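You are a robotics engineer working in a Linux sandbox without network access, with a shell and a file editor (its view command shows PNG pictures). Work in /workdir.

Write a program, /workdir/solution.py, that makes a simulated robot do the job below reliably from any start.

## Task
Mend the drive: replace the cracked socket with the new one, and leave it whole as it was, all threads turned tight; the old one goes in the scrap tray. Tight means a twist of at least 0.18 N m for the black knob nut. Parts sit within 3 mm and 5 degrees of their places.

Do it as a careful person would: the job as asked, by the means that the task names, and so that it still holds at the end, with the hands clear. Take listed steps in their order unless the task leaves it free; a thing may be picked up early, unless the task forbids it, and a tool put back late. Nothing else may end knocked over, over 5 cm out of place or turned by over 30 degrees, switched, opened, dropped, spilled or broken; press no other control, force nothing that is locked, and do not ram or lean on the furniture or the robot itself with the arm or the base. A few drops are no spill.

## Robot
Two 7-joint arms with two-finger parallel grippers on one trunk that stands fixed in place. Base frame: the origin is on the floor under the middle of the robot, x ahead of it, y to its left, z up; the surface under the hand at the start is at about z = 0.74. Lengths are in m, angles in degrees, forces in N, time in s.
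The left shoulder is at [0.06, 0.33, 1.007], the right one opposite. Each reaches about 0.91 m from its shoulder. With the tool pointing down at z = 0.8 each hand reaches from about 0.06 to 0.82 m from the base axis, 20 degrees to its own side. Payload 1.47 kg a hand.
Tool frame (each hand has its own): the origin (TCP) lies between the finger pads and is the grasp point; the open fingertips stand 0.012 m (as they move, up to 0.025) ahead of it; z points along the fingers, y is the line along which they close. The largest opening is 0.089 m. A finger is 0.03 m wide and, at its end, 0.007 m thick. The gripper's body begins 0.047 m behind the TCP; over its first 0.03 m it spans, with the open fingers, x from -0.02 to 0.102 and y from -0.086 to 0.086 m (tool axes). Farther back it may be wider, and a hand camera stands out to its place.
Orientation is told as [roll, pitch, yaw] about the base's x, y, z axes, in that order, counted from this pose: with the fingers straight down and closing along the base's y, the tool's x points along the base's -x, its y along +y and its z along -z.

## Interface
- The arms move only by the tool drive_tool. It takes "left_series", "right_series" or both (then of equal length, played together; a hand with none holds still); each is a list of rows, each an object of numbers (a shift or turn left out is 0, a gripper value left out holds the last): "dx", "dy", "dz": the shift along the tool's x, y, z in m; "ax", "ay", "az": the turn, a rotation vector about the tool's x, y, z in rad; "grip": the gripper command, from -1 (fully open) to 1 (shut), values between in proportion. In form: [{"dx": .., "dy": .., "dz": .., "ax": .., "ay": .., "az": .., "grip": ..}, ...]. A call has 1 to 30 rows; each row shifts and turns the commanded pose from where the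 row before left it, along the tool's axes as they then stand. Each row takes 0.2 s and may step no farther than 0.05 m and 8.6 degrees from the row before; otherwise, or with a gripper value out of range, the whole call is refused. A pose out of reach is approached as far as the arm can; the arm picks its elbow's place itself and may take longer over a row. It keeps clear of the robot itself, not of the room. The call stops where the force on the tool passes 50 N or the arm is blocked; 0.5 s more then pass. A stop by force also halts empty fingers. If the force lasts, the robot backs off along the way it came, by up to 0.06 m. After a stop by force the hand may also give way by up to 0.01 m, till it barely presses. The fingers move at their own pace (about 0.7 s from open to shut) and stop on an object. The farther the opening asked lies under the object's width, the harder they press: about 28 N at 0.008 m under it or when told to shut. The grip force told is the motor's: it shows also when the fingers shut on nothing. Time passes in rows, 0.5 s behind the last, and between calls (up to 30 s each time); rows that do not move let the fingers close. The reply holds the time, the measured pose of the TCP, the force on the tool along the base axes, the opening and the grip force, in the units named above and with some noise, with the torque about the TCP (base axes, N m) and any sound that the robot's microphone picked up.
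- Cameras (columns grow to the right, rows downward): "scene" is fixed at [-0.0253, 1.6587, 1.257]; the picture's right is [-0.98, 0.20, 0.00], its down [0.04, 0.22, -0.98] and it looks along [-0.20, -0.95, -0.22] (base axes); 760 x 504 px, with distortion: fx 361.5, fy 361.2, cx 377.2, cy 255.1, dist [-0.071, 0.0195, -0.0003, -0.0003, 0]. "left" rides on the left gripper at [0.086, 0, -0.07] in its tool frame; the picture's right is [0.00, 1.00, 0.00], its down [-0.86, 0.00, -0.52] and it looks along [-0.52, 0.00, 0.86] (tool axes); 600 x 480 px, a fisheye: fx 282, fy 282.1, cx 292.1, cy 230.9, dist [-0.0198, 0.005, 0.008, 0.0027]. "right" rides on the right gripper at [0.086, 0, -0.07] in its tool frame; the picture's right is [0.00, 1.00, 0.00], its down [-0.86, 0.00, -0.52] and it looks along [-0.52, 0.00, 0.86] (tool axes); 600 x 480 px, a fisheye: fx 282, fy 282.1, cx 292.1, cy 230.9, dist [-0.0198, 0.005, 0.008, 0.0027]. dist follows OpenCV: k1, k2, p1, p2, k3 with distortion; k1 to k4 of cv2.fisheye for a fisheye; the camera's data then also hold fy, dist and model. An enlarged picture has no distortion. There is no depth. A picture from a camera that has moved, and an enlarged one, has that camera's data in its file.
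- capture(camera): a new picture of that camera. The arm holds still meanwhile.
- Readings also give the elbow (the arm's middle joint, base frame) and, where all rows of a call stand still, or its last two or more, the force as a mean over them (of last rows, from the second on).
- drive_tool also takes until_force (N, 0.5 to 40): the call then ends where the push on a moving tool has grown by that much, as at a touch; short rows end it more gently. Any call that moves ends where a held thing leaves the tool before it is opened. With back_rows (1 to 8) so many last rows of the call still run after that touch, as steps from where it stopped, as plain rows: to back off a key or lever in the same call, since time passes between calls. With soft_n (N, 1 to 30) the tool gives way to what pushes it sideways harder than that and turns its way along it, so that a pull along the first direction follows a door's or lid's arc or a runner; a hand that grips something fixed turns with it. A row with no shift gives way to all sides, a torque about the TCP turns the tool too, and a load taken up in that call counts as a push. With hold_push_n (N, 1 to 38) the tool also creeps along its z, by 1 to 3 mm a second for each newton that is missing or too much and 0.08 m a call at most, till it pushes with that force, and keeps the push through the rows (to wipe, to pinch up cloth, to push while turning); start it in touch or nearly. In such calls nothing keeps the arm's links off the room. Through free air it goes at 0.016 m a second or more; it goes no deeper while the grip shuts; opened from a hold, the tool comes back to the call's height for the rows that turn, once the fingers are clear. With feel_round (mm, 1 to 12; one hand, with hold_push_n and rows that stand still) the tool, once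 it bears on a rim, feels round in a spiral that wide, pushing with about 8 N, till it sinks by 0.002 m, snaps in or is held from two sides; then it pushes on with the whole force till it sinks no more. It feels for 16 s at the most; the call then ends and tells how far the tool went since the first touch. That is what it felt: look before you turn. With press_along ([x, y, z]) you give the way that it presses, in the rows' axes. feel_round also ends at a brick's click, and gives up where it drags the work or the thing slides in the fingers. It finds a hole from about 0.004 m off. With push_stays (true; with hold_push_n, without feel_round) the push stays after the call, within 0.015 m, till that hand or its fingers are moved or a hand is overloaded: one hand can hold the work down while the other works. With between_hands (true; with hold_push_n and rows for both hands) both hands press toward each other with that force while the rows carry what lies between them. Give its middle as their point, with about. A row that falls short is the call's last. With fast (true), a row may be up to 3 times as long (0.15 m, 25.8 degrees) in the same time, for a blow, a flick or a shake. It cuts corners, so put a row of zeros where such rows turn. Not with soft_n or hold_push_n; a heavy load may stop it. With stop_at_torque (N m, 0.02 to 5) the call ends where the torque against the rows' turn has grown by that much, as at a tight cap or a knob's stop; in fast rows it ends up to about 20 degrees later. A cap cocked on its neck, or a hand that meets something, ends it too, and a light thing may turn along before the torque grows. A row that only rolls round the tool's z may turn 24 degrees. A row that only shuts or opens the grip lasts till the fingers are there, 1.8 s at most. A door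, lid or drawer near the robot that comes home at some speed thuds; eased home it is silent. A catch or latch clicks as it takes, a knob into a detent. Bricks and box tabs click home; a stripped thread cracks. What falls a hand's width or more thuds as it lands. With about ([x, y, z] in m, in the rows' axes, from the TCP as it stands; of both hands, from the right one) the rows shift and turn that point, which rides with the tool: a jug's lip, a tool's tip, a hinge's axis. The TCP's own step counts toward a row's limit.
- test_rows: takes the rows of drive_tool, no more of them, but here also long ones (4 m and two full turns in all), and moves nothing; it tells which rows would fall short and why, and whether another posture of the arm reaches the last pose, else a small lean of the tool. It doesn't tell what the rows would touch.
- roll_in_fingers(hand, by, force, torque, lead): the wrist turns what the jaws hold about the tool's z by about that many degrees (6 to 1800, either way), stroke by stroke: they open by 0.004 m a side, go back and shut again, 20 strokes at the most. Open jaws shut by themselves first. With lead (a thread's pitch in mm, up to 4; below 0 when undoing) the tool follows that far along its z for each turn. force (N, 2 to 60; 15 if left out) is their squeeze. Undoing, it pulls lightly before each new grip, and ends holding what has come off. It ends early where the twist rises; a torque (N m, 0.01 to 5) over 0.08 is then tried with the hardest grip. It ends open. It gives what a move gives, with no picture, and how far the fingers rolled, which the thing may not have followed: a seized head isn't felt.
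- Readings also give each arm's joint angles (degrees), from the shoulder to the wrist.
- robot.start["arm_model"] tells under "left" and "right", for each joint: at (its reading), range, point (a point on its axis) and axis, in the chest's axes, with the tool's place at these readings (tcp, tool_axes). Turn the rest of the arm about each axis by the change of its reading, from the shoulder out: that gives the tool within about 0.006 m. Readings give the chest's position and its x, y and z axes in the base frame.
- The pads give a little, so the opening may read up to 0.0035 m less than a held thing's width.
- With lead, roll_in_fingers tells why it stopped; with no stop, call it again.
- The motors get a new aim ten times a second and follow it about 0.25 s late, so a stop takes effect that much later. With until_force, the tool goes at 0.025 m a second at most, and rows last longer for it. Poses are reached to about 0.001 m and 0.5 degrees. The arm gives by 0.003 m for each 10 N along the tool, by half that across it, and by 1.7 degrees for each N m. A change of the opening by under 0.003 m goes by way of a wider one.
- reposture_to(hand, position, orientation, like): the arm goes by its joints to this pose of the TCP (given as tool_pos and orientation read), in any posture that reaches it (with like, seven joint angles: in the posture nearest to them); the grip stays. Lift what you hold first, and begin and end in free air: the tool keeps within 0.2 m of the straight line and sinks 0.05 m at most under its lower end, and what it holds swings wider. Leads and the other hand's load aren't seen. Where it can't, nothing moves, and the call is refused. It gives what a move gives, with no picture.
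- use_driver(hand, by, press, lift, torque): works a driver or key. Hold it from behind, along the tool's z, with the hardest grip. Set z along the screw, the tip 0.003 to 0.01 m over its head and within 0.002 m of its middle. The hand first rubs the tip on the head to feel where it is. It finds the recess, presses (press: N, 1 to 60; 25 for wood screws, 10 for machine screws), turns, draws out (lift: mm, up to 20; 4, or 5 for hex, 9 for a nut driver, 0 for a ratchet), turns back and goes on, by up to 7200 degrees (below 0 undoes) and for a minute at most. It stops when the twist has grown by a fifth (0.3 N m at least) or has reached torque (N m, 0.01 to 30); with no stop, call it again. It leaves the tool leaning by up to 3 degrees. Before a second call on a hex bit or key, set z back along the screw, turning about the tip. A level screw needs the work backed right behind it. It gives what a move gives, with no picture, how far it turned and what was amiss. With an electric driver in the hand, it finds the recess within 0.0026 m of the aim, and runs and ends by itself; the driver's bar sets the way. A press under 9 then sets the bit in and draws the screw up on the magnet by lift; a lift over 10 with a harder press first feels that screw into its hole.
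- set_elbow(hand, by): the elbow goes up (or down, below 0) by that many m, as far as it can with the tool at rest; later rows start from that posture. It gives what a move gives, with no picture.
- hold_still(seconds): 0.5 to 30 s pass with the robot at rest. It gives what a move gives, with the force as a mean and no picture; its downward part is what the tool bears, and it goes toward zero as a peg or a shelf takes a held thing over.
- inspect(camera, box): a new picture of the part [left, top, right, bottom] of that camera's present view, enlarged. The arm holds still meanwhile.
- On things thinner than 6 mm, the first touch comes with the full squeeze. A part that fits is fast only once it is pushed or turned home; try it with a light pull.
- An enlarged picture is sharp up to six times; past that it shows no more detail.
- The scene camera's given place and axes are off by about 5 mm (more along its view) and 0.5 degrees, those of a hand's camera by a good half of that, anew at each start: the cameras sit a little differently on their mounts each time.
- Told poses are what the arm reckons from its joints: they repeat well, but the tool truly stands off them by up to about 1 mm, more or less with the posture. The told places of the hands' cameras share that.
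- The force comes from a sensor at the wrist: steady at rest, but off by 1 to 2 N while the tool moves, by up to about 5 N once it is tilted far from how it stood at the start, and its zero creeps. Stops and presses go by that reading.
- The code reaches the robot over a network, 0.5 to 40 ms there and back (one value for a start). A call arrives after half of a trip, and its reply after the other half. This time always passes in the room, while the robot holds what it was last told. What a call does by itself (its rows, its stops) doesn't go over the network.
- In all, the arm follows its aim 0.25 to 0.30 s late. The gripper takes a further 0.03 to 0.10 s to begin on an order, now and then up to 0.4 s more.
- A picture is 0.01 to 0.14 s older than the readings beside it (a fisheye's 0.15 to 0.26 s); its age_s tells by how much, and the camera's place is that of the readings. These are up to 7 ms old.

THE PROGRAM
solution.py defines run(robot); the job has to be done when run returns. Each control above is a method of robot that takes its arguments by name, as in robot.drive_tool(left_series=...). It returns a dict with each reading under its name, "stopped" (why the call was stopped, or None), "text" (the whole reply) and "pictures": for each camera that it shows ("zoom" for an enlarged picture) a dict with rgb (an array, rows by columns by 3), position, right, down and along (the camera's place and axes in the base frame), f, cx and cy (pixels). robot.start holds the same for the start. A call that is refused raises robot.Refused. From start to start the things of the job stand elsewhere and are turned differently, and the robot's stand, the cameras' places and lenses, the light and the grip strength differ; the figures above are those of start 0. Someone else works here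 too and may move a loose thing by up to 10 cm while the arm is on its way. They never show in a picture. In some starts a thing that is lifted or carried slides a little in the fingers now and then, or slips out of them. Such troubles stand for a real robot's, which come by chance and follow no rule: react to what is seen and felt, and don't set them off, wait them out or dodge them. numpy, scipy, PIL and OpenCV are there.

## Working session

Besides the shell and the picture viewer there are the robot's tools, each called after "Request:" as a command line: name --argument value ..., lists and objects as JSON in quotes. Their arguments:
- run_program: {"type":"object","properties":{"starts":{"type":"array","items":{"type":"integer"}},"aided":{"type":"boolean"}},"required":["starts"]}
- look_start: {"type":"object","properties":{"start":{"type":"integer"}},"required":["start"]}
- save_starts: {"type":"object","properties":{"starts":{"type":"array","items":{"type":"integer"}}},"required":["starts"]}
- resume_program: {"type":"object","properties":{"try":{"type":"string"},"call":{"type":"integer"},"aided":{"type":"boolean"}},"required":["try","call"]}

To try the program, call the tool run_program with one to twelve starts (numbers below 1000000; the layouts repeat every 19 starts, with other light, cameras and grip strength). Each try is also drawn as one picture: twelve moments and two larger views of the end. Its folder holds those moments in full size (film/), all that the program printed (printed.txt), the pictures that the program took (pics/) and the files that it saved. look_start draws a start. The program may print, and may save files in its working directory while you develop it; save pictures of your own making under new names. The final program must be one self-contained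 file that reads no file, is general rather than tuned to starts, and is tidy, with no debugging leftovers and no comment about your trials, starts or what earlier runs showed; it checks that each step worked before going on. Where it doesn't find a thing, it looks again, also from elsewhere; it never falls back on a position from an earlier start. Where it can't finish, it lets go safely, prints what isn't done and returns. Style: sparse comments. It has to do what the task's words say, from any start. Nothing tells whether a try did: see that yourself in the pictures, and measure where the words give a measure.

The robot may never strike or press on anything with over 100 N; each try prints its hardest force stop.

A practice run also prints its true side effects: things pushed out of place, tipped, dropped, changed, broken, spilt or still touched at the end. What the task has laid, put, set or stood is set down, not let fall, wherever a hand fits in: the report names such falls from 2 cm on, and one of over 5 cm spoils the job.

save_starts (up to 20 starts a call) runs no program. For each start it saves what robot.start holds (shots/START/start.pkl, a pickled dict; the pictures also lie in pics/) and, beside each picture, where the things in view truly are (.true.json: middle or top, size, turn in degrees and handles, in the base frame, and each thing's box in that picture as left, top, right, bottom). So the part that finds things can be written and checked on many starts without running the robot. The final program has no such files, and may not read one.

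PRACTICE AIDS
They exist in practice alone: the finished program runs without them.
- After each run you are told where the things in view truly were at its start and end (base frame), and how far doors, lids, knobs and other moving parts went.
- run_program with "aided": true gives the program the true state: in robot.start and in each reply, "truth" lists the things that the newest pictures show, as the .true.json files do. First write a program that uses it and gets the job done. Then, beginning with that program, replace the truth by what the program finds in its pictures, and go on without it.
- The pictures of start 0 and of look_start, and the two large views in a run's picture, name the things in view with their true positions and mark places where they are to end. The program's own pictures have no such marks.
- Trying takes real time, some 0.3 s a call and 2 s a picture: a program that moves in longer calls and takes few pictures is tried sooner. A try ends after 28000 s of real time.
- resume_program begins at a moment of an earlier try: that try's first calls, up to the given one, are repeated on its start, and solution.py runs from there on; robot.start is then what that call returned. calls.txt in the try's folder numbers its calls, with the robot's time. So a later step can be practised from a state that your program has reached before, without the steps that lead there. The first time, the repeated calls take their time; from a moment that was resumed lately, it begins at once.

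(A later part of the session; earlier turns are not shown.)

```bash
cd /workdir; cat src/a_head* src/b_solid* src/c_parts*
```

```text
"""Mend the carriage drive: strip it, swap the cracked socket, and build it up again.

Poses are 4x4 matrices in metres. Shapes are given in millimetres, each part in its own frame.
"""
import time
from collections import namedtuple
from contextlib import suppress
from copy import copy
from functools import cached_property, lru_cache, partial
from itertools import islice, product

import cv2
import numpy as np
from scipy.spatial import ConvexHull
from scipy.spatial.transform import Rotation

MM = 0.001
X, Y, UP = np.eye(3)
DOWN = np.diag([-1.0, 1.0, -1.0])
BENCH = 0.74


class Trouble(Exception):
    """A step that did not work out."""


def unit(vectors):
    return vectors / (np.linalg.norm(vectors, axis=-1, keepdims=True) + 1e-12)


def ramp(values, zero, one):
    return np.clip((values - zero) / (one - zero), 0, 1)


def turn(axis, degrees):
    return Rotation.from_rotvec(axis * np.radians(degrees)).as_matrix()


def angle_between(a, b):
    return np.degrees(np.arccos(np.clip(a @ b, -1, 1)))


def angle_round(axis, a, b):
    return np.degrees(np.arctan2(np.linalg.det([axis, a, b]), a @ b))


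def laying(down):
    """A rotation that makes this direction point straight down."""
    axis = np.cross(UP, down)
    return turn(unit(axis) if axis @ axis > 1e-12 else X, angle_between(down, -UP))


def pose(position=(0, 0, 0), rotation=np.eye(3)):
    T = np.eye(4)
    T[:3, :3], T[:3, 3] = rotation, position
    return T


def flat(x, y, z, yaw=0.0):
    return pose((x, y, z), turn(UP, yaw))


def inv(T):
    return pose(-T[:3, :3].T @ T[:3, 3], T[:3, :3].T)


def apply(T, points):
    return np.asarray(points) @ T[:3, :3].T + T[:3, 3]


def shifted(T, shift):
    return pose(T[:3, 3] + shift, T[:3, :3])


def raised(T, height):
    return shifted(T, UP * height)


def backed(T, distance):
    return shifted(T, -distance * T[:3, 2])


def nudged(T, twist):
    """T shifted and turned about its own origin, along the axes of its parent frame."""
    return pose(T[:3, 3] + twist[:3], Rotation.from_rotvec(twist[3:]).as_matrix() @ T[:3, :3])


def twist_between(A, B):
    return np.r_[B[:3, 3] - A[:3, 3], Rotation.from_matrix(B[:3, :3] @ A[:3, :3].T).as_rotvec()]


def apart(A, B):
    """Distance in metres and angle in degrees between two poses."""
    twist = twist_between(A, B)
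    return np.linalg.norm(twist[:3]), np.degrees(np.linalg.norm(twist[3:]))


def yaw_of(T):
    return np.degrees(np.arctan2(T[1, 0] - T[0, 1], T[0, 0] + T[1, 1]))


def tilt_of(T):
    return angle_between(T[:3, 2], UP)


def levelled(T):
    return flat(*T[:3, 3], yaw_of(T))


def spread(shift_mm, turn_degrees):
    return np.r_[np.broadcast_to(shift_mm, 3) * MM, np.radians(np.broadcast_to(turn_degrees, 3))]


# ---------------------------------------------------------------- shapes

class Solid:
    """A convex piece spanned by two rings of corners."""

    def __init__(self, low, high, smooth=False, drawn=True):
        low, high = np.asarray(low, float) * MM, np.asarray(high, float) * MM
        self.low, self.high, self.smooth, self.drawn = low, high, smooth, drawn
        self.corners = np.vstack([low, high])
        self.centre = self.corners.mean(0)
        self.radius = np.linalg.norm(self.corners - self.centre, axis=1).max()
        sides = np.cross(np.roll(high, -1, 0) - low, high - np.roll(low, -1, 0))
        caps = [np.cross(ring - ring.mean(0), np.roll(ring, -1, 0) - ring.mean(0)).sum(0) for ring in (low, high)]
        normals = unit(np.vstack([sides, caps]))
        anchors = np.vstack([low, low[:1], high[:1]])
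        self.normals = normals * np.sign(((anchors - self.centre) * normals).sum(1))[:, None]
        self.offsets = (anchors * self.normals).sum(1)

    def moved(self, T):
        return Solid(apply(T, self.low) / MM, apply(T, self.high) / MM, self.smooth, self.drawn)

    def edges(self):
        """Each edge as (start, end, normal on one side, normal on the other, whether it is a crease)."""
        n = len(self.low)
        for i in range(n):
            j = (i + 1) % n
            yield self.low[i], self.low[j], self.normals[i], self.normals[n], True
            yield self.high[i], self.high[j], self.normals[i], self.normals[n + 1], True
            yield self.low[j], self.high[j], self.normals[i], self.normals[j], not self.smooth

    def skin(self):
        """Points along the edges, under a centimetre apart."""
        return np.vstack([np.linspace(a, b, 1 + int(np.linalg.norm(b - a) / 0.008), endpoint=False)
                          for a, b, *_ in self.edges()] + [self.corners])

    def distance(self, points):
        return (points @ self.normals.T - self.offsets).max(-1)

    def entry(self, eye, points):
        """Where the rays from the eye enter this solid: 1 is at the points themselves, inf is a miss."""
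        rays, towards = points - eye, self.centre - eye
        near = np.flatnonzero((rays @ towards) ** 2 > (rays ** 2).sum(1) * (towards @ towards - self.radius ** 2))
        rate = rays[near] @ self.normals.T
        reach = (self.offsets - 0.15 * MM - self.normals @ eye) / np.where(np.abs(rate) < 1e-12, 1e-12, rate)
        enter, leave = np.where(rate <= -1e-12, reach, 0).max(1), np.where(rate > -1e-12, reach, np.inf).min(1)
        result = np.full(len(points), np.inf)
        result[near] = np.where(enter < leave, enter, np.inf)
        return result


def level(outline, z):
    return np.c_[outline, np.full(len(outline), float(z))]


def rectangle(x0, x1, y0, y1):
    return np.array([(x0, y0), (x1, y0), (x1, y1), (x0, y1)], float)


def circle(x, y, radius, sides=32, phase=0.0):
    angles = np.radians(phase) + np.arange(sides) * 2 * np.pi / sides
    return np.c_[x + radius * np.cos(angles), y + radius * np.sin(angles)]


def prism(outline, z0, z1, **kind):
    return Solid(level(outline, z0), level(outline, z1), **kind)


def box(x0, x1, y0, y1, z0, z1, **kind):
    return prism(rectangle(x0, x1, y0, y1), z0, z1, **kind)


def rod(x, y, radius, z0, z1):
    return prism(circle(x, y, radius, 32 if radius > 6 else 16), z0, z1, smooth=True)


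class Shape:
    """Solids, plus outlines marked on their top faces, with sample points along all that shows as an edge."""

    def __init__(self, solids, marks=(), spacing=2.0):
        self.solids, self.marks, self.spacing = solids, marks, spacing
        self.corners = np.vstack([solid.corners for solid in solids])
        self.middle = (self.corners.min(0) + self.corners.max(0)) / 2
        self.radius = np.linalg.norm(self.corners - self.middle, axis=1).max()
        edges = [edge for solid in solids if solid.drawn for edge in solid.edges()]
        edges += [(a * MM, b * MM, UP, UP, True) for ring in marks for a, b in zip(ring, np.roll(ring, -1, 0))]
        if not edges:
            return
        starts, ends, first, second, crease = map(np.array, zip(*edges))
        counts = np.maximum(1, np.round(np.linalg.norm(ends - starts, axis=1) / (spacing * MM))).astype(int)
        which = np.repeat(np.arange(len(edges)), counts)
        along = np.concatenate([(np.arange(count) + 0.5) / count for count in counts])
        points = starts[which] + (ends - starts)[which] * along[:, None]
        first, second = first[which], second[which]
        keep = (first == second).all(1) | ((self.distance(points + 0.3 * MM * (first - 0.3 * second)) > 0)
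                                           & (self.distance(points + 0.3 * MM * (second - 0.3 * first)) > 0))
        self.points, self.first, self.second = points[keep], first[keep], second[keep]
        self.tangents, self.crease = unit(ends - starts)[which][keep], crease[which][keep]

    @cached_property
    def skin(self):
        points = np.vstack([solid.skin() for solid in self.solids])
        return points[np.unique(np.round(points / 0.003), axis=0, return_index=True)[1]]

    @cached_property
    def filling(self):
        """Points scattered through the inside."""
        points = np.random.default_rng(0).uniform(self.corners.min(0), self.corners.max(0), (2000, 3))
        return points[np.any([solid.distance(points) < 0 for solid in self.solids if solid.drawn], axis=0)][:50]

    @cached_property
    def footings(self):
        """The directions that can point down while the shape lies still on a level surface, steadiest first."""
        centre = np.average([solid.centre for solid in self.solids], 0, [ConvexHull(solid.corners).volume for solid in self.solids])
        normals, offsets = np.split(ConvexHull(self.corners).equations, [3], 1)
        heights = -offsets[:, 0] - normals @ centre
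        stable = ((centre + normals * heights[:, None]) @ normals.T + offsets.T).max(1) < 0.1 * MM
        return normals[stable][np.argsort(heights[stable])]

    def distance(self, points):
        return np.min([solid.distance(points) for solid in self.solids], axis=0)

    def facing(self, eye):
        """Indices of the samples that show as edges from the eye, if nothing is in the way."""
        first = ((eye - self.points) * self.first).sum(1) > 0
        second = ((eye - self.points) * self.second).sum(1) > 0
        return np.flatnonzero(np.where(self.crease, first | second, first != second))

    def resting(self, rotation):
        """The pose in which the shape, so turned, stands on z = 0."""
        return pose(-UP * (self.corners @ rotation.T)[:, 2].min(), rotation)


def joined(placed):
    """One shape made of several (shape, pose) pairs."""
    solids = [solid.moved(T) for shape, T in placed for solid in shape.solids]
    marks = [apply(T, ring * MM) / MM for shape, T in placed for ring in shape.marks]
    return Shape(solids, marks, 2.5)


def gap(first, first_pose, second, second_pose):
    """Roughly how far apart two shapes are; below zero they overlap."""
    relative = inv(first_pose) @ second_pose
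    apart_by = np.linalg.norm(apply(relative, second.middle) - first.middle) - first.radius - second.radius
    if apart_by > 0.02:
        return apart_by
    return min(first.distance(apply(relative, second.skin)).min(),
               second.distance(apply(inv(relative), first.skin)).min())


def frame_shape():
    solids = [box(-126.9, 126.9, -68, 54, 0, 12), box(-6.9, 77.9, -35.7, 35.7, 72.4, 75.8),
              box(43.1, 61.9, -58.1, -38.1, 12, 117), box(44, 62.5, -58.5, -37.5, 117.1, 122, drawn=False),
              box(29.5, 66.5, -14.5, 14.5, 75.8, 81, drawn=False), box(-94, -21, -62, -42.5, 11, 12.1, drawn=False)]
    marks = [level(rectangle(-92.5, -22.3, -60.2, -44.1), 12), level(circle(-42.2, 0, 29), 20)]
    for side in (1, -1):
        solids += [box(-5, 77.8, side * 32.1, side * 35.7, 12, 72.4),
                   rod(48, side * 25, 6.5, 75.8, 96), rod(48, side * 25, 3, 96, 112.7),
                   prism(circle(side * 105, 0, 9, 6, 90), 12, 117.9), rod(side * 105, 0, 2.95, 117.9, 129.9)]
        marks += [level(circle(x, side * 46.1, 4.4, 12), 12.8) for x in (12.9, 93)]
    return Shape(solids, marks, 2.5)


def socket_shape():
    solids = [box(3.6, 33.4, -10.8, 10.8, 0, 19.5), rod(-25.5, 0, 8, 0, 23.55), box(-20, 3.6, -4.8, 4.8, 0, 11)]
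    return Shape(solids, [level(circle(-25.5, 0, 5.7, 24), 23.55)], 1.5)


def keeper_shape():
    return Shape([box(-10.95, 10.95, -33.95, 33.95, 0, 20)], [level(circle(0, y, 3.65, 16), 20) for y in (25, -25)], 1.5)


def motor_shape():
    solids = [rod(0, 0, 24, 0, 79), rod(0, 0, 26.1, 79, 105.05), box(20, 55.6, -9.8, 9.8, 88.5, 104.8),
              box(36.05, 54, -56.9, -9.8, 103, 104.75), box(36.1, 38, -56.85, -39.1, 104.75, 116.75),
              rod(0, 0, 7.25, 112, 113), rod(0, 0, 5.6, 113, 126.25), rod(0, 0, 7.25, 126.25, 127.25),
              rod(46, 0, 3.5, 73, 88.5), box(-30, -23, -6, 6, 30, 42, drawn=False)]
    return Shape(solids, [level(circle(x, y, 4.15, 12), 106.5) for x, y in ((18, 4), (-15, -9), (-18, 7))])


def spring_shape():
    coil = circle(0, 6.8, 5.75, 12)
    solids = [box(side * 23.55, side * 30.45, -6.8, 6.8, 0, 13.65) for side in (1, -1)]
    solids.append(Solid(np.c_[np.full(12, -23.55), coil], np.c_[np.full(12, 23.55), coil], drawn=False))
    return Shape(solids, spacing=1.0)


def guard_shape():
    solids = [box(-67.9, 67.9, -18.3, 18.3, 0, 28.6)]
    solids += [box(side * 67.9, side * 118, -13.85, 13.85, 1, 5.8) for side in (1, -1)]
    return Shape(solids, [level(circle(x, 0, 3.65, 16), 5.8) for x in (105, -105)], 2.5)


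def nut_shape():
    lobe = np.array([(11.5, -3.5), (14.95, -1.5), (14.95, 1.5), (11.5, 3.5)])
    solids = [prism(np.vstack([lobe, -lobe]) @ turn(UP, angle)[:2, :2], 7, 20) for angle in (0, 45, 90, 135)]
    solids += [prism(circle(0, 0, 12, 16), 7, 20, drawn=False), rod(0, 0, 7, 0, 7)]
    return Shape(solids, [level(circle(0, 0, 3.35, 16), 20)], 1.2)


def tray_shape():
    low, high = rectangle(-66, 66, -51, 51), rectangle(-70, 70, -55, 55)
    solids = [prism(low, 0, 4)]
    for side in ([0, 1], [1, 2], [2, 3], [3, 0]):
        rings = [np.vstack([ring[side], (ring - 2.5 * np.sign(ring))[side[::-1]]]) for ring in (low, high)]
        solids.append(Solid(level(rings[0], 0), level(rings[1], 25)))
    return Shape(solids, spacing=4)
```

```bash
cd /workdir; cat src/d_view* src/e_find*
```

```text
# ---------------------------------------------------------------- pictures

def tip_reach(width):
    """How far the fingertips stand ahead of the TCP at an opening."""
    return np.sqrt(0.055 ** 2 - ((width - 0.017) / 2) ** 2) - 0.0298


@lru_cache(None)
def hand_shape(opening_mm, whole=False):
    half, tip = opening_mm / 2, tip_reach(opening_mm * MM) / MM
    solids = [box(-20, 20, -50, 50, -77, -47, drawn=False), box(-38, 38, -52, 52, -260, -66, drawn=False)]
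    if whole:
        solids += [box(20, 108, -28, 28, -130, -52, drawn=False), box(-58, -20, -19, 19, -120, -79, drawn=False),
                   box(-9, 9, -57 - 0.7 * half, 57 + 0.7 * half, -85, -55, drawn=False)]
    for side in (1, -1):
        def ring(inner, outer, z, x=15.5):
            return level(rectangle(-x, x, side * inner, side * outer), z)
        solids += [Solid(ring(half, half + 7.5, tip), ring(half, half + 7.5, tip - 16), drawn=False),
                   Solid(ring(half, half + 12, tip - 15), ring(half, half + 12, tip - 33), drawn=False),
                   Solid(ring(half, half + 22, tip - 30, 19), ring(half, half + 26, tip - 45, 19), drawn=False),
                   Solid(ring(half, half + 26, tip - 45, 19), ring(12, 52 + half * 0.75, -62, 20), drawn=False)]
    return Shape(solids)


def sample(image, pixels):
    pixels = np.asarray(pixels, np.float32)
    count = pixels.size // 2
    padded = np.zeros((count // 1024 * 1024 + 1024, 2), np.float32)
    padded[:count] = pixels.reshape(-1, 2)
    values = cv2.remap(image, padded.reshape(-1, 1024, 2), None, cv2.INTER_LINEAR, borderMode=cv2.BORDER_REPLICATE)
    return values.reshape(-1, *image.shape[2:])[:count].reshape(*pixels.shape[:-1], *image.shape[2:])


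def grain_of(tone):
    """Where edges run and which way, as a vector at twice their angle."""
    dx, dy = (cv2.Sobel(tone, cv2.CV_32F, 1 - k, k) / 8 for k in (0, 1))
    xx, yy, xy = (dx * dx).sum(2), (dy * dy).sum(2), (dx * dy).sum(2)
    return np.dstack([yy - xx, -2 * xy]) / (xx + yy + 60)[..., None]


def agreement(grain, x, y):
    """How well edges that run along (x, y) fit the grain."""
    return grain[..., 0] * (x * x - y * y) + grain[..., 1] * 2 * x * y


def across(along):
    return np.stack([-along[..., 1], along[..., 0]], -1)


class View:
    """One picture from a hand camera, with the tool's pose and opening at that moment."""

    def __init__(self, picture, tool, width, mount):
        self.picture, self.tool, self.mount = picture, tool, mount
        self.hand = hand_shape(round(width / MM))
        axes = np.array([picture["right"], picture["down"], picture["along"]]).T
        self.told = inv(tool) @ pose(picture["position"], Rotation.from_matrix(axes).as_matrix())
        self.rgb = np.asarray(picture["rgb"], np.float32)
        self.tone = cv2.GaussianBlur(np.sqrt(self.rgb + 6) * 16, (0, 0), 0.8)

    @property
    def camera(self):
        return self.tool @ nudged(self.told, self.mount)

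    def pixels(self, seen):
        """Pixels of points given in the camera's own axes."""
        p = self.picture
        if p.get("model") == "fisheye":
            off = np.hypot(seen[..., 0], seen[..., 1]) + 1e-12
            angle = np.arctan2(off, seen[..., 2])
            bent = angle * np.polyval([*p["dist"][::-1], 1], np.minimum(angle, 1.4) ** 2)
            plane = seen[..., :2] * (bent / off)[..., None]
        else:
            plane = seen[..., :2] / np.maximum(seen[..., 2:], 1e-4)
        return plane * [p["f"], p.get("fy", p["f"])] + [p["cx"], p["cy"]]

    def project(self, points):
        return self.pixels(apply(inv(self.camera), points))

    def scale(self, points):
        """Pixels to the millimetre at these points."""
        return self.picture["f"] * MM / np.linalg.norm(points - self.camera[:3, 3], axis=-1).mean()

    def covers(self, pixels, margin=3):
        p, (height, width) = self.picture, self.rgb.shape[:2]
        inside = ((pixels >= margin) & (pixels < np.array([width, height]) - margin - 1)).all(-1)
        if p.get("model") == "fisheye":
            inside &= np.linalg.norm(pixels - [p["cx"], p["cy"]], axis=-1) < 1.04 * p["f"]
        return inside

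    def shows(self, points, bodies=()):
        """Which of the points are in the picture, with neither the hand nor one of the bodies in the way."""
        index, eye = np.flatnonzero(self.covers(self.project(points))), self.camera[:3, 3]
        for shape, T in [(self.hand, self.tool)] + [(body.shape, body.world(self.tool)) for body in bodies]:
            local, local_eye = apply(inv(T), points[index]), apply(inv(T), eye)
            index = index[np.all([solid.entry(local_eye, local) >= 1 for solid in shape.solids], axis=0)]
        return np.isin(np.arange(len(points)), index)

    def outline(self, body, bodies):
        """The body's visible edge samples, in its own frame: points and tangents."""
        T, shape = body.world(self.tool), body.shape
        index = shape.facing(apply(inv(T), self.camera[:3, 3]))
        index = index[self.shows(apply(T, shape.points[index]), bodies)]
        return shape.points[index], shape.tangents[index]

    def colour(self, body, bodies):
        """What share of the body, as far as it shows, has the right colour."""
        points = apply(body.world(self.tool), body.shape.filling)
        pixels = self.project(points[self.shows(points, [other for other in bodies if other is not body])])
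        return np.max([sample(self.tints[tint], pixels) for tint in body.tints], 0).mean() if len(pixels) > 5 else 1.0

    def strokes(self, points, tangents):
        """Pixels of edge samples, their directions there, and their weights: foreshortened edges count less."""
        pixels = self.project(points)
        along = self.project(points + tangents * 0.1 * MM) - pixels
        return pixels, unit(along), np.minimum(1, np.linalg.norm(along, axis=-1) * 10 / self.scale(points))

    def edges_near(self, pixels, along, reach):
        """For each pixel, the offsets across its direction of the strongest edges there (inf for none)."""
        steps = np.arange(-reach - 2, reach + 2.01, 0.5)
        line = pixels[:, None] + across(along)[:, None] * steps[:, None]
        strips = [sample(self.tone, line + along[:, None] * shift) for shift in (-2, 0, 2)]
        slope = sum(strip[:, 2:] - strip[:, :-2] for strip in strips) / 3
        strength = np.linalg.norm(slope, axis=2)
        sideways = np.linalg.norm(strips[2] - strips[0], axis=2)[:, 1:-1] / 4
        before, here, after = strength[:, :-2], strength[:, 1:-1], strength[:, 2:]
        peak = (here > before) & (here >= after) & (here > 3.0) & (sideways[:, 1:-1] < 0.4 * here)
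        peak &= here > 0.3 * cv2.dilate(here, np.ones((1, 13)))
        offsets = steps[2:-2] + 0.25 * (before - after) / np.minimum(before - 2 * here + after, -1e-6)
        best = np.argsort(np.where(peak, -here, 0), axis=1)[:, :4]
        return np.where(np.take_along_axis(peak, best, 1), np.take_along_axis(offsets, best, 1), np.inf)

    @cached_property
    def grain(self):
        return grain_of(self.tone)

    @cached_property
    def tints(self):
        """How much each pixel looks like each kind of thing, judged against the green bench."""
        red, green, blue = np.log(cv2.GaussianBlur(self.rgb, (0, 0), 1.0) + 4).transpose(2, 0, 1)
        hues = np.dstack([green - (red + blue) / 2, red - blue, (red + green + blue) / 3])
        plain = hues[(np.abs(hues[..., 1]) < 0.4) & (hues[..., 2] > 3.8)]
        bench = np.median(plain[plain[:, 0] > np.percentile(plain[:, 0], 93) - 0.07], 0)
        greener, warmer, brighter = (hues - bench).transpose(2, 0, 1).astype(np.float32)
        off = np.hypot(np.maximum(-greener / 0.09, greener / 0.2), warmer / 0.3)
        other = np.maximum(ramp(off, 0.75, 1.15), ramp(brighter, -1.0, -1.4))
        reddish = ramp(greener, -0.22, -0.32) * ramp(warmer, 0.2, 0.4)
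        orange = ramp(warmer, 0.6, 0.9) * ramp(greener, -0.4, -0.3)
        black = ramp(brighter, -0.8, -1.4) * ramp(np.abs(warmer), 0.4, 0.25)
        return {"other": other, "red": reddish, "orange": orange, "black": black,
                "dull": other * (1 - np.maximum(reddish, orange)),
                "grey": np.maximum(black, other * ramp(warmer, -0.22, -0.12) * ramp(warmer, 0.3, 0.15)),
                "blue": ramp(warmer, -0.45, -0.65),
                "brown": ramp(warmer, 0.1, 0.3) * ramp(warmer, 1.3, 1.1) * (1 - reddish),
                "cream": np.maximum(other * ramp(warmer, -0.03, 0.05), ramp(warmer, 0.1, 0.2)) * ramp(warmer, 1.0, 0.7)}


class Body:
    """A shape at a pose T, in the base frame or, while it is held, in the tool frame."""

    def __init__(self, name, shape, T, tints, folds=(1, 1)):
        self.name, self.shape, self.T, self.tints, self.folds = name, shape, T, tints.split(), folds
        self.held, self.lost, self.match = False, False, 0.0

    def world(self, tool):
        return tool @ self.T if self.held else self.T

    def corners(self, grown=1.0):
        return apply(self.T, self.shape.middle + grown * (self.shape.corners - self.shape.middle))

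    def twins(self):
        """The turns after which the body is the same; its folds tell how many there are round its x and its z."""
        rolls, yaws = (range(0, 360, 360 // fold) for fold in self.folds)
        return [pose(self.shape.middle - R @ self.shape.middle, R)
                for R in (turn(UP, yaw) @ turn(X, roll) for roll, yaw in product(rolls, yaws))]

    def rests(self):
        """The different ways in which the body can lie, as rotations; upright comes first."""
        downs = [-UP]
        for down in self.shape.footings:
            if all(angle_between(twin[:3, :3] @ down, other) > 24 for twin in self.twins() for other in downs):
                downs.append(down)
        return [laying(down) for down in downs]


def fit(views, doubts, others=(), reaches=(4.0, 2.0, 1.0), calibrate=False):
    """Move bodies, and if asked the camera's mount, until their edges lie on those in the pictures.

    doubts tells for each body how far it may be off. Each reach is the search distance of one round,
    in millimetres. Afterwards a body's match tells what share of its visible edges was found,
    less something for a wrong colour.
    """
    free, mount = list(doubts), views[0].mount
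    bodies = free + [body for body in others if body not in doubts]
    stiffness = np.concatenate([*doubts.values(), spread(4, 0.5) * (1 if calibrate else 1e-4)]) ** -2.0
    priors, first_mount = [body.T for body in free], mount.copy()
    for reach in reaches:
        groups = []
        for view, (k, body) in product(views, enumerate(free)):
            points, tangents = view.outline(body, bodies)
            if len(points) >= 5:
                T = body.world(view.tool)
                pixels, along, weights = view.strokes(apply(T, points), tangents @ T[:3, :3].T)
                scale, normals = view.scale(apply(T, points)), across(along)
                span = max(2.0, reach * scale)
                found = view.edges_near(pixels, along, np.ceil(span)) + (pixels * normals).sum(1)[:, None]
                groups.append((view, k, points, normals, weights, found, span, scale))
        for width in (1.6, 1.1, 0.8, 0.65, 0.55, 0.55):
            errors = np.concatenate([*map(twist_between, priors, [body.T for body in free]), mount - first_mount])
            H, g = np.diag(stiffness), -errors * stiffness
            tally = np.zeros((len(free), 2))
            for view, k, points, normals, weights, found, span, scale in groups:
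                body, camera, axes = free[k], view.camera, view.tool[:3, :3]
                T = body.world(view.tool)
                world = apply(T, points)
                seen = apply(inv(camera), world)
                pixels = view.pixels(seen)
                misses = np.clip(found - (pixels * normals).sum(1)[:, None], -1e3, 1e3)
                miss = misses[np.arange(len(misses)), np.abs(misses).argmin(1)]
                tally[k] += weights @ (np.abs(miss) < max(1.0, 0.45 * scale)), weights.sum()
                trust = weights * np.maximum(0, 1 - (miss / max(1.5, width * span)) ** 2) ** 2 / max(3, 2 * scale) ** 2
                slope = np.stack([((view.pixels(seen + step) - pixels) * normals).sum(1) / 1e-6
                                  for step in np.eye(3) * 1e-6], 1) @ camera[:3, :3].T
                J = np.zeros((len(miss), len(stiffness)))
                J[:, 6 * k:6 * k + 6] = np.hstack([part @ axes if body.held else part
                                                   for part in (slope, np.cross(world - T[:3, 3], slope))])
                J[:, -6:] = -np.hstack([slope @ axes, np.cross(world - camera[:3, 3], slope) @ axes])
                H += J.T @ (J * trust[:, None])
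                g += J.T @ (miss * trust)
            step = np.linalg.solve(H, g)
            for k, body in enumerate(free):
                body.T = nudged(body.T, step[6 * k:6 * k + 6])
                body.match = tally[k, 0] / max(tally[k, 1], 25)
            if calibrate:
                mount += step[-6:]
    for body in free:
        body.match -= 0.6 * max(0, 0.6 - np.mean([view.colour(body, bodies) for view in views]))


# ---------------------------------------------------------------- finding things

def twists(*ranges):
    """A grid of twists. Each range is (axis 0 to 5, half its width, step), in millimetres or degrees."""
    steps = [np.arange(-round(half / step), round(half / step) + 1) * step for _, half, step in ranges]
    grid = np.zeros((np.prod([len(values) for values in steps]), 6))
    grid[:, [axis for axis, *_ in ranges]] = list(product(*steps))
    return grid * spread(1, 1)


def sweep(views, body, others, grid, blur, pivot=None):
    """Move the body by that twist of the grid which lays its outline best on the edges in the pictures."""
    pivot = apply(body.T, body.shape.middle) if pivot is None else pivot
    turns = Rotation.from_rotvec(grid[:, 3:]).as_matrix()
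    turned, origins = turns @ body.T[:3, :3], turns @ (body.T[:3, 3] - pivot) + pivot + grid[:, :3]
    scores = np.zeros(len(grid))
    for view in views:
        points, tangents = view.outline(body, [body, *others])
        if len(points) < 5:
            continue
        some = slice(None, None, 1 + len(points) // 200)
        parent = view.tool if body.held else np.eye(4)
        places = apply(parent, points[some] @ turned.transpose(0, 2, 1) + origins[:, None])
        pixels, along, weights = view.strokes(places, tangents[some] @ (parent[:3, :3] @ turned).transpose(0, 2, 1))
        grain = sample(cv2.GaussianBlur(view.grain, (0, 0), max(0.5, blur * view.scale(places))), pixels)
        scores += (weights * agreement(grain, along[..., 0], along[..., 1])).sum(1) * some.step
    poses = [pose(origins[k], turned[k]) for k in np.argsort(1e-6 * np.linalg.norm(grid, axis=1) - scores)[:40]]
    body.T = poses[0]
    return poses


def layer(views, tint, xs, ys, z, bodies=()):
    """How much each cell of a level grid has the tint in every view that shows it; nan if none does."""
    cells = np.stack([*np.meshgrid(xs, ys, indexing="ij"), np.full((len(xs), len(ys)), z)], -1).reshape(-1, 3)
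    values = np.full(len(cells), np.nan, np.float32)
    for view in views:
        shown = view.shows(cells, bodies)
        values[shown] = np.fmin(values[shown], sample(view.tints[tint], view.project(cells[shown])))
    return values.reshape(len(xs), len(ys))


def top_and_rim(shape, cell):
    """Points on the upper faces of a shape, and points on the ground just round it."""
    steps = np.arange(-shape.radius - 0.02, shape.radius + 0.02, cell)
    xy = np.stack(np.meshgrid(steps, steps), -1).reshape(-1, 2) + shape.middle[:2]
    tops, drawn = np.full(len(xy), -1.0), np.zeros(len(xy), bool)
    for solid in shape.solids:
        rising = solid.normals[:, 2] > 0.01
        z = ((solid.offsets - xy @ solid.normals[:, :2].T)[:, rising] / solid.normals[rising, 2]).min(1)
        higher = (solid.distance(np.c_[xy, z]) < 1e-6) & (z > tops)
        tops[higher], drawn[higher] = z[higher], solid.drawn
    away = cv2.distanceTransform((tops < 0).astype(np.uint8).reshape(len(steps), -1), cv2.DIST_L2, 3).ravel() * cell
    top, rim = np.c_[xy, tops][drawn], level(xy[(away > 0.008) & (away < 0.019)], 0)
    shuffle = np.random.default_rng(0).permutation
    return shuffle(top)[:60], shuffle(rim)[:40]


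def likely_poses(views, body, others, centre, radius):
    """The upright poses near centre at which the body's colour fills its outline and stops there, best first."""
    cell = float(np.clip(body.shape.radius / 16, 0.002, 0.006))
    pad, half = int((1.5 * body.shape.radius + 0.03) / cell), int(radius / cell)
    xs, ys = centre[:2, None] + np.arange(-half - pad, half + pad + 1) * cell

    @lru_cache(None)
    def tinted(height):
        return np.nan_to_num(layer(views, body.tints[0], xs, ys, BENCH + height, others), nan=0.3)

    def mean_under(points):
        corners = np.round(points[:, :2] / cell).astype(int) + pad
        return sum(tinted(round(z / 0.008) * 0.008)[i:i + 2 * half + 1, j:j + 2 * half + 1]
                   for (i, j), z in zip(corners, points[:, 2])) / len(points)

    top, rim = top_and_rim(body.shape, cell)
    peaks, chosen = [], []
    for yaw in np.arange(0, 360 / body.folds[1], 7.5):
        scores = mean_under(top @ turn(UP, yaw).T) - 0.6 * mean_under(rim @ turn(UP, yaw).T)
        for i, j in zip(*np.nonzero((scores > 0.25) & (scores >= cv2.dilate(scores, np.ones((9, 9)))))):
            peaks.append((float(scores[i, j]), flat(xs[pad + i], ys[pad + j], BENCH, yaw)))
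    for score, T in sorted(peaks, key=lambda peak: -peak[0])[:600]:
        if len(chosen) < 8 and all(distance > 0.5 * body.shape.radius or angle > 20
                                   for distance, angle in (apart(T, U) for _, U in chosen)):
            chosen.append((score, T))
    return chosen


def find(views, body, others, centre, radius, least):
    """Search for a body that stands upright on the bench near centre. Moves it there and tells if it was found."""
    size = body.shape.radius / MM
    step = max(1.5, size / 45)
    grid = twists((0, 4 * step, step), (1, 4 * step, step), (5, 9, float(np.degrees(step / size))))
    before, results = body.T, []
    for colour, T in likely_poses(views, body, others, centre, radius):
        body.T = T
        sweep(views, body, others, grid, step / 2)
        fit(views, {body: spread((5, 5, 1.5), (0.3, 0.3, 8))}, others, (2 * step, step, 1.0))
        if body.match >= least:
            results.append((body.match + 0.5 * colour, body.match, body.T))
    _, body.match, body.T = max(results, key=lambda result: result[0], default=(0, 0.0, before))
    return bool(results)


class Evidence:
    """A view laid out on a level plane: where its colours speak for a body being there, and how its edges run."""

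    def __init__(self, view, body, others, bench, centre, radius):
        self.eye, self.centre, self.blur = view.camera[:3, 3], centre, None
        self.cell = max(radius / 220, MM / view.scale(centre))
        self.half = int(radius / self.cell)
        steps = np.arange(-self.half, self.half + 1) * self.cell
        plane = centre + np.dstack([*np.meshgrid(steps, steps), np.zeros((len(steps), len(steps)))])
        pixels = view.project(plane)
        labels, heights = self.backdrop(view, others, bench, plane.reshape(-1, 3))
        shown, odds = view.covers(pixels).ravel() & (heights < self.eye[2] - 0.08), -np.inf
        for tinted in (sample(view.tints[tint], pixels).ravel() for tint in body.tints):
            # A colour counts for little over something that has much of it anyway.
            usual = np.bincount(labels, tinted * shown) / (np.bincount(labels, shown) + 1e-6)
            usual = np.where(labels == 0, 0.8, np.clip(usual, 0.2, 0.8)[labels])
            odds = np.maximum(odds, tinted * np.log(0.8 / usual) + (1 - tinted) * np.log(0.2 / (1 - usual)))
        tone = cv2.GaussianBlur(view.tone, (0, 0), 0.4 * self.cell / MM * view.scale(centre))
        maps = np.c_[grain_of(sample(tone, pixels)).reshape(-1, 2), odds] * shown[:, None]
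        self.maps = np.c_[maps, heights].reshape(len(steps), len(steps), 4).astype(np.float32)

    def backdrop(self, view, others, bench, points):
        """What each ray meets (0 something unknown, 1 the bare bench, then each solid), and at what height."""
        rays = points - self.eye
        nearest = (BENCH - self.eye[2]) / rays[:, 2]
        labels = bench.bare[bench.cells(self.eye + rays * nearest[:, None])].astype(int)
        for shape, T in [(view.hand, view.tool)] + [(body.shape, body.T) for body in others]:
            eye, local = apply(inv(T), self.eye), apply(inv(T), points)
            for label, solid in enumerate(shape.solids, labels.max() + 2):
                reach = solid.entry(eye, local)
                labels[reach < nearest], nearest = label, np.minimum(nearest, reach)
        return labels, self.eye[2] + rays[:, 2] * nearest

    def read(self, points, blur):
        """Grain and odds at these points; nothing where they are hidden."""
        if blur != self.blur:
            sigma = max(0.6, blur / self.cell)
            blurred = cv2.GaussianBlur(self.maps, (0, 0), sigma)[..., :3] * np.float32([sigma, sigma, 1]) ** 0.5
            self.blur, self.blurred = blur, np.dstack([blurred, self.maps[..., 3]])
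        rays, offset = points - np.float32(self.eye), np.float32((self.eye - self.centre) / self.cell)
        spots = offset[:2] + self.half - offset[2] * rays[..., :2] / np.minimum(rays[..., 2:], -0.01)
        values = sample(self.blurred, spots)
        return values[..., :3] * (points[..., 2:] + np.float32(1.5 * blur) > values[..., 3:])


class Search:
    """Looks for a body in any attitude, by breeding poses until they fit several views."""

    def __init__(self, views, body, others, bench, centre, radius):
        self.views, self.body, self.others, self.shape = views, body, others, body.shape
        self.random, self.coarse = np.random.default_rng(0), max(0.002, body.shape.radius / 12)
        self.pivot = self.shape.filling.mean(0)
        self.hull = self.shape.corners[ConvexHull(self.shape.corners).vertices] - self.pivot
        span = 1.3 * radius + 1.5 * self.shape.radius + 0.02
        self.evidence = [Evidence(view, body, others, bench, centre, span) for view in views]
        self.ranked = self.breed(*self.first_guesses(self.seeds(bench, centre, radius)))

    def seeds(self, bench, centre, radius):
        """Places, on the bench or on things, that have the body's colour in the views."""
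        spots = centre + self.random.uniform(-radius, radius, (200000, 3))
        cells = bench.cells(spots)
        spots[:, 2] = self.random.uniform(BENCH + 0.005, bench.skyline(self.others)[cells] + self.shape.radius / 3)
        spots = spots[(bench.heights[cells] == 0) & (bench.edge[cells] > 0) & (abs(spots[:, 2] - centre[2]) < radius)]
        spots = np.vstack([centre, spots])
        odds = sum(np.maximum(0, view.read(spots, self.coarse / 2)[:, 2]) for view in self.evidence)
        odds -= 2 * np.linalg.norm(spots - centre, axis=1)
        seeds = []
        for _ in range(40):
            seeds.append(spots[odds.argmax()])
            odds[np.linalg.norm(spots - seeds[-1], axis=1) < 2.5 * self.coarse] = -np.inf
        return np.array(seeds)

    def first_guesses(self, seeds):
        turns = [turn(UP, yaw) @ rest for rest in self.body.rests() for yaw in range(0, 360, 5)]
        turns = np.tile([*turns, *Rotation.random(600, self.random).as_matrix()], (len(seeds), 1, 1))
        anchors = self.random.choice(self.shape.filling - self.pivot, len(turns))
        anchors *= self.random.choice([0, 0.7, 1], (len(turns), 1))
        return turns, seeds.repeat(len(turns) // len(seeds), 0) - (turns @ anchors[..., None])[..., 0]

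    def rate(self, turns, places, blur, count):
        """How well these poses of the pivot fit the views, by the colour inside and by so many edge samples."""
        shape, some = self.shape, np.linspace(0, len(self.shape.points) - 1, count).astype(int)
        places[:, 2] = np.maximum(places[:, 2], BENCH - 0.002 - (turns[:, 2] @ self.hull.T).min(1))
        points = shape.points[some] - self.pivot
        inside, edges, tangents = ((vectors @ turns.transpose(0, 2, 1) + origins).astype(np.float32) for vectors, origins in
                                   ((shape.filling - self.pivot, places[:, None]), (points, places[:, None]), (shape.tangents[some], 0)))
        scores = 0
        for view in self.evidence:
            eyes, rays = ((view.eye - places)[:, None] @ turns)[:, 0], edges - np.float32(view.eye)
            first, second = (eyes @ side[some].T > (points * side[some]).sum(1) for side in (shape.first, shape.second))
            shown = np.where(shape.crease[some], first | second, first != second)
            x, y = (tangents[..., k] - rays[..., k] * tangents[..., 2] / np.minimum(rays[..., 2], -0.01) for k in (0, 1))
            fits = agreement(view.read(edges, blur), x, y) / np.maximum(x * x + y * y, 0.7)
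            scores += view.read(inside, blur)[..., 2].mean(1) + 5 * (fits * shown).sum(1) / (shown.sum(1) + 0.1 * count)
        return scores / len(self.evidence)

    def afloat(self, T):
        lowest = apply(T, self.shape.corners)[:, 2].min() - BENCH
        return min([lowest] + [gap(self.shape, T, other.shape, other.T) for other in self.others])

    def breed(self, turns, places):
        """Improve the best unlike poses on ever sharper pictures. Gives (score, pose) pairs, best first."""
        levers = np.sqrt(self.shape.filling.var(0).sum() - self.shape.filling.var(0))
        scores = np.concatenate([self.rate(turns[k:k + 3000], places[k:k + 3000], self.coarse, 100)
                                 for k in range(0, len(turns), 3000)])
        for blur, keep in zip(np.geomspace(self.coarse, 0.6 * MM, 6), (200, 120, 60, 30, 16, 10)):
            best, brood = [], min(3000 // keep, 100)
            for _ in range(keep):
                best.append(scores.argmax())
                near = np.linalg.norm(places - places[best[-1]], axis=1) < 2 * blur + 0.002
                scores[near & ((turns * turns[best[-1]]).sum((1, 2)) > 2.85)] -= 1
            turns, places = turns[best], places[best]
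            for step in (2.5, 2, 1.5, 1, 0.7, 0.5):
                chance = self.random.random((keep * brood, 6))
                kicks = self.random.normal(0, step * blur, chance.shape) * (chance < 0.5) / [1, 1, 1, *levers]
                kicks[:, 3:] += self.random.uniform(-np.pi, np.pi, (len(kicks), 3)) * (chance[:, 3:] > 0.94)
                kicks[::brood] = 0
                turns = turns.repeat(brood, 0) @ Rotation.from_rotvec(kicks[:, 3:]).as_matrix()
                places = places.repeat(brood, 0) + kicks[:, :3]
                scores = self.rate(turns, places, blur, 200)
                best = scores.reshape(keep, brood).argmax(1) + brood * np.arange(keep)
                turns, places, scores = turns[best], places[best], scores[best]
            poses = [pose(place - R @ self.pivot, R) for R, place in zip(turns, places)]
            if keep <= 60:
                scores -= [np.clip(80 * (self.afloat(T) - 0.001 - blur), 0, 0.6) for T in poses]
        return [(scores[k], poses[k]) for k in np.argsort(-scores)]

    def spots(self):
        """Where the body may be, best first."""
        places = [apply(T, self.pivot) for _, T in self.ranked]
        return [place for k, place in enumerate(places)
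                if all(np.linalg.norm(place - better) > self.shape.radius for better in places[:k])]

    def settle(self):
        """Put the body at that one of the best poses whose edges fit best. Tells whether they fit well."""
        body, results = self.body, []
        for score, body.T in self.ranked[:5]:
            fit(self.views, {body: spread(3, 5)}, self.others, (2.5, 1.5))
            T, matches = body.T, []
            for view in self.views:
                fit([view], {body: spread(1, 1)}, self.others, (1.5, 1))
                matches.append(body.match)
                body.T = T
            results.append((np.mean(sorted(matches)[1:]), score, T))
        body.match, score, body.T = max(results, key=lambda result: result[0] + 0.3 * result[1] + 0.04 * result[2][2, 2])
        return body.match > 0.5 and score > 0.9
```

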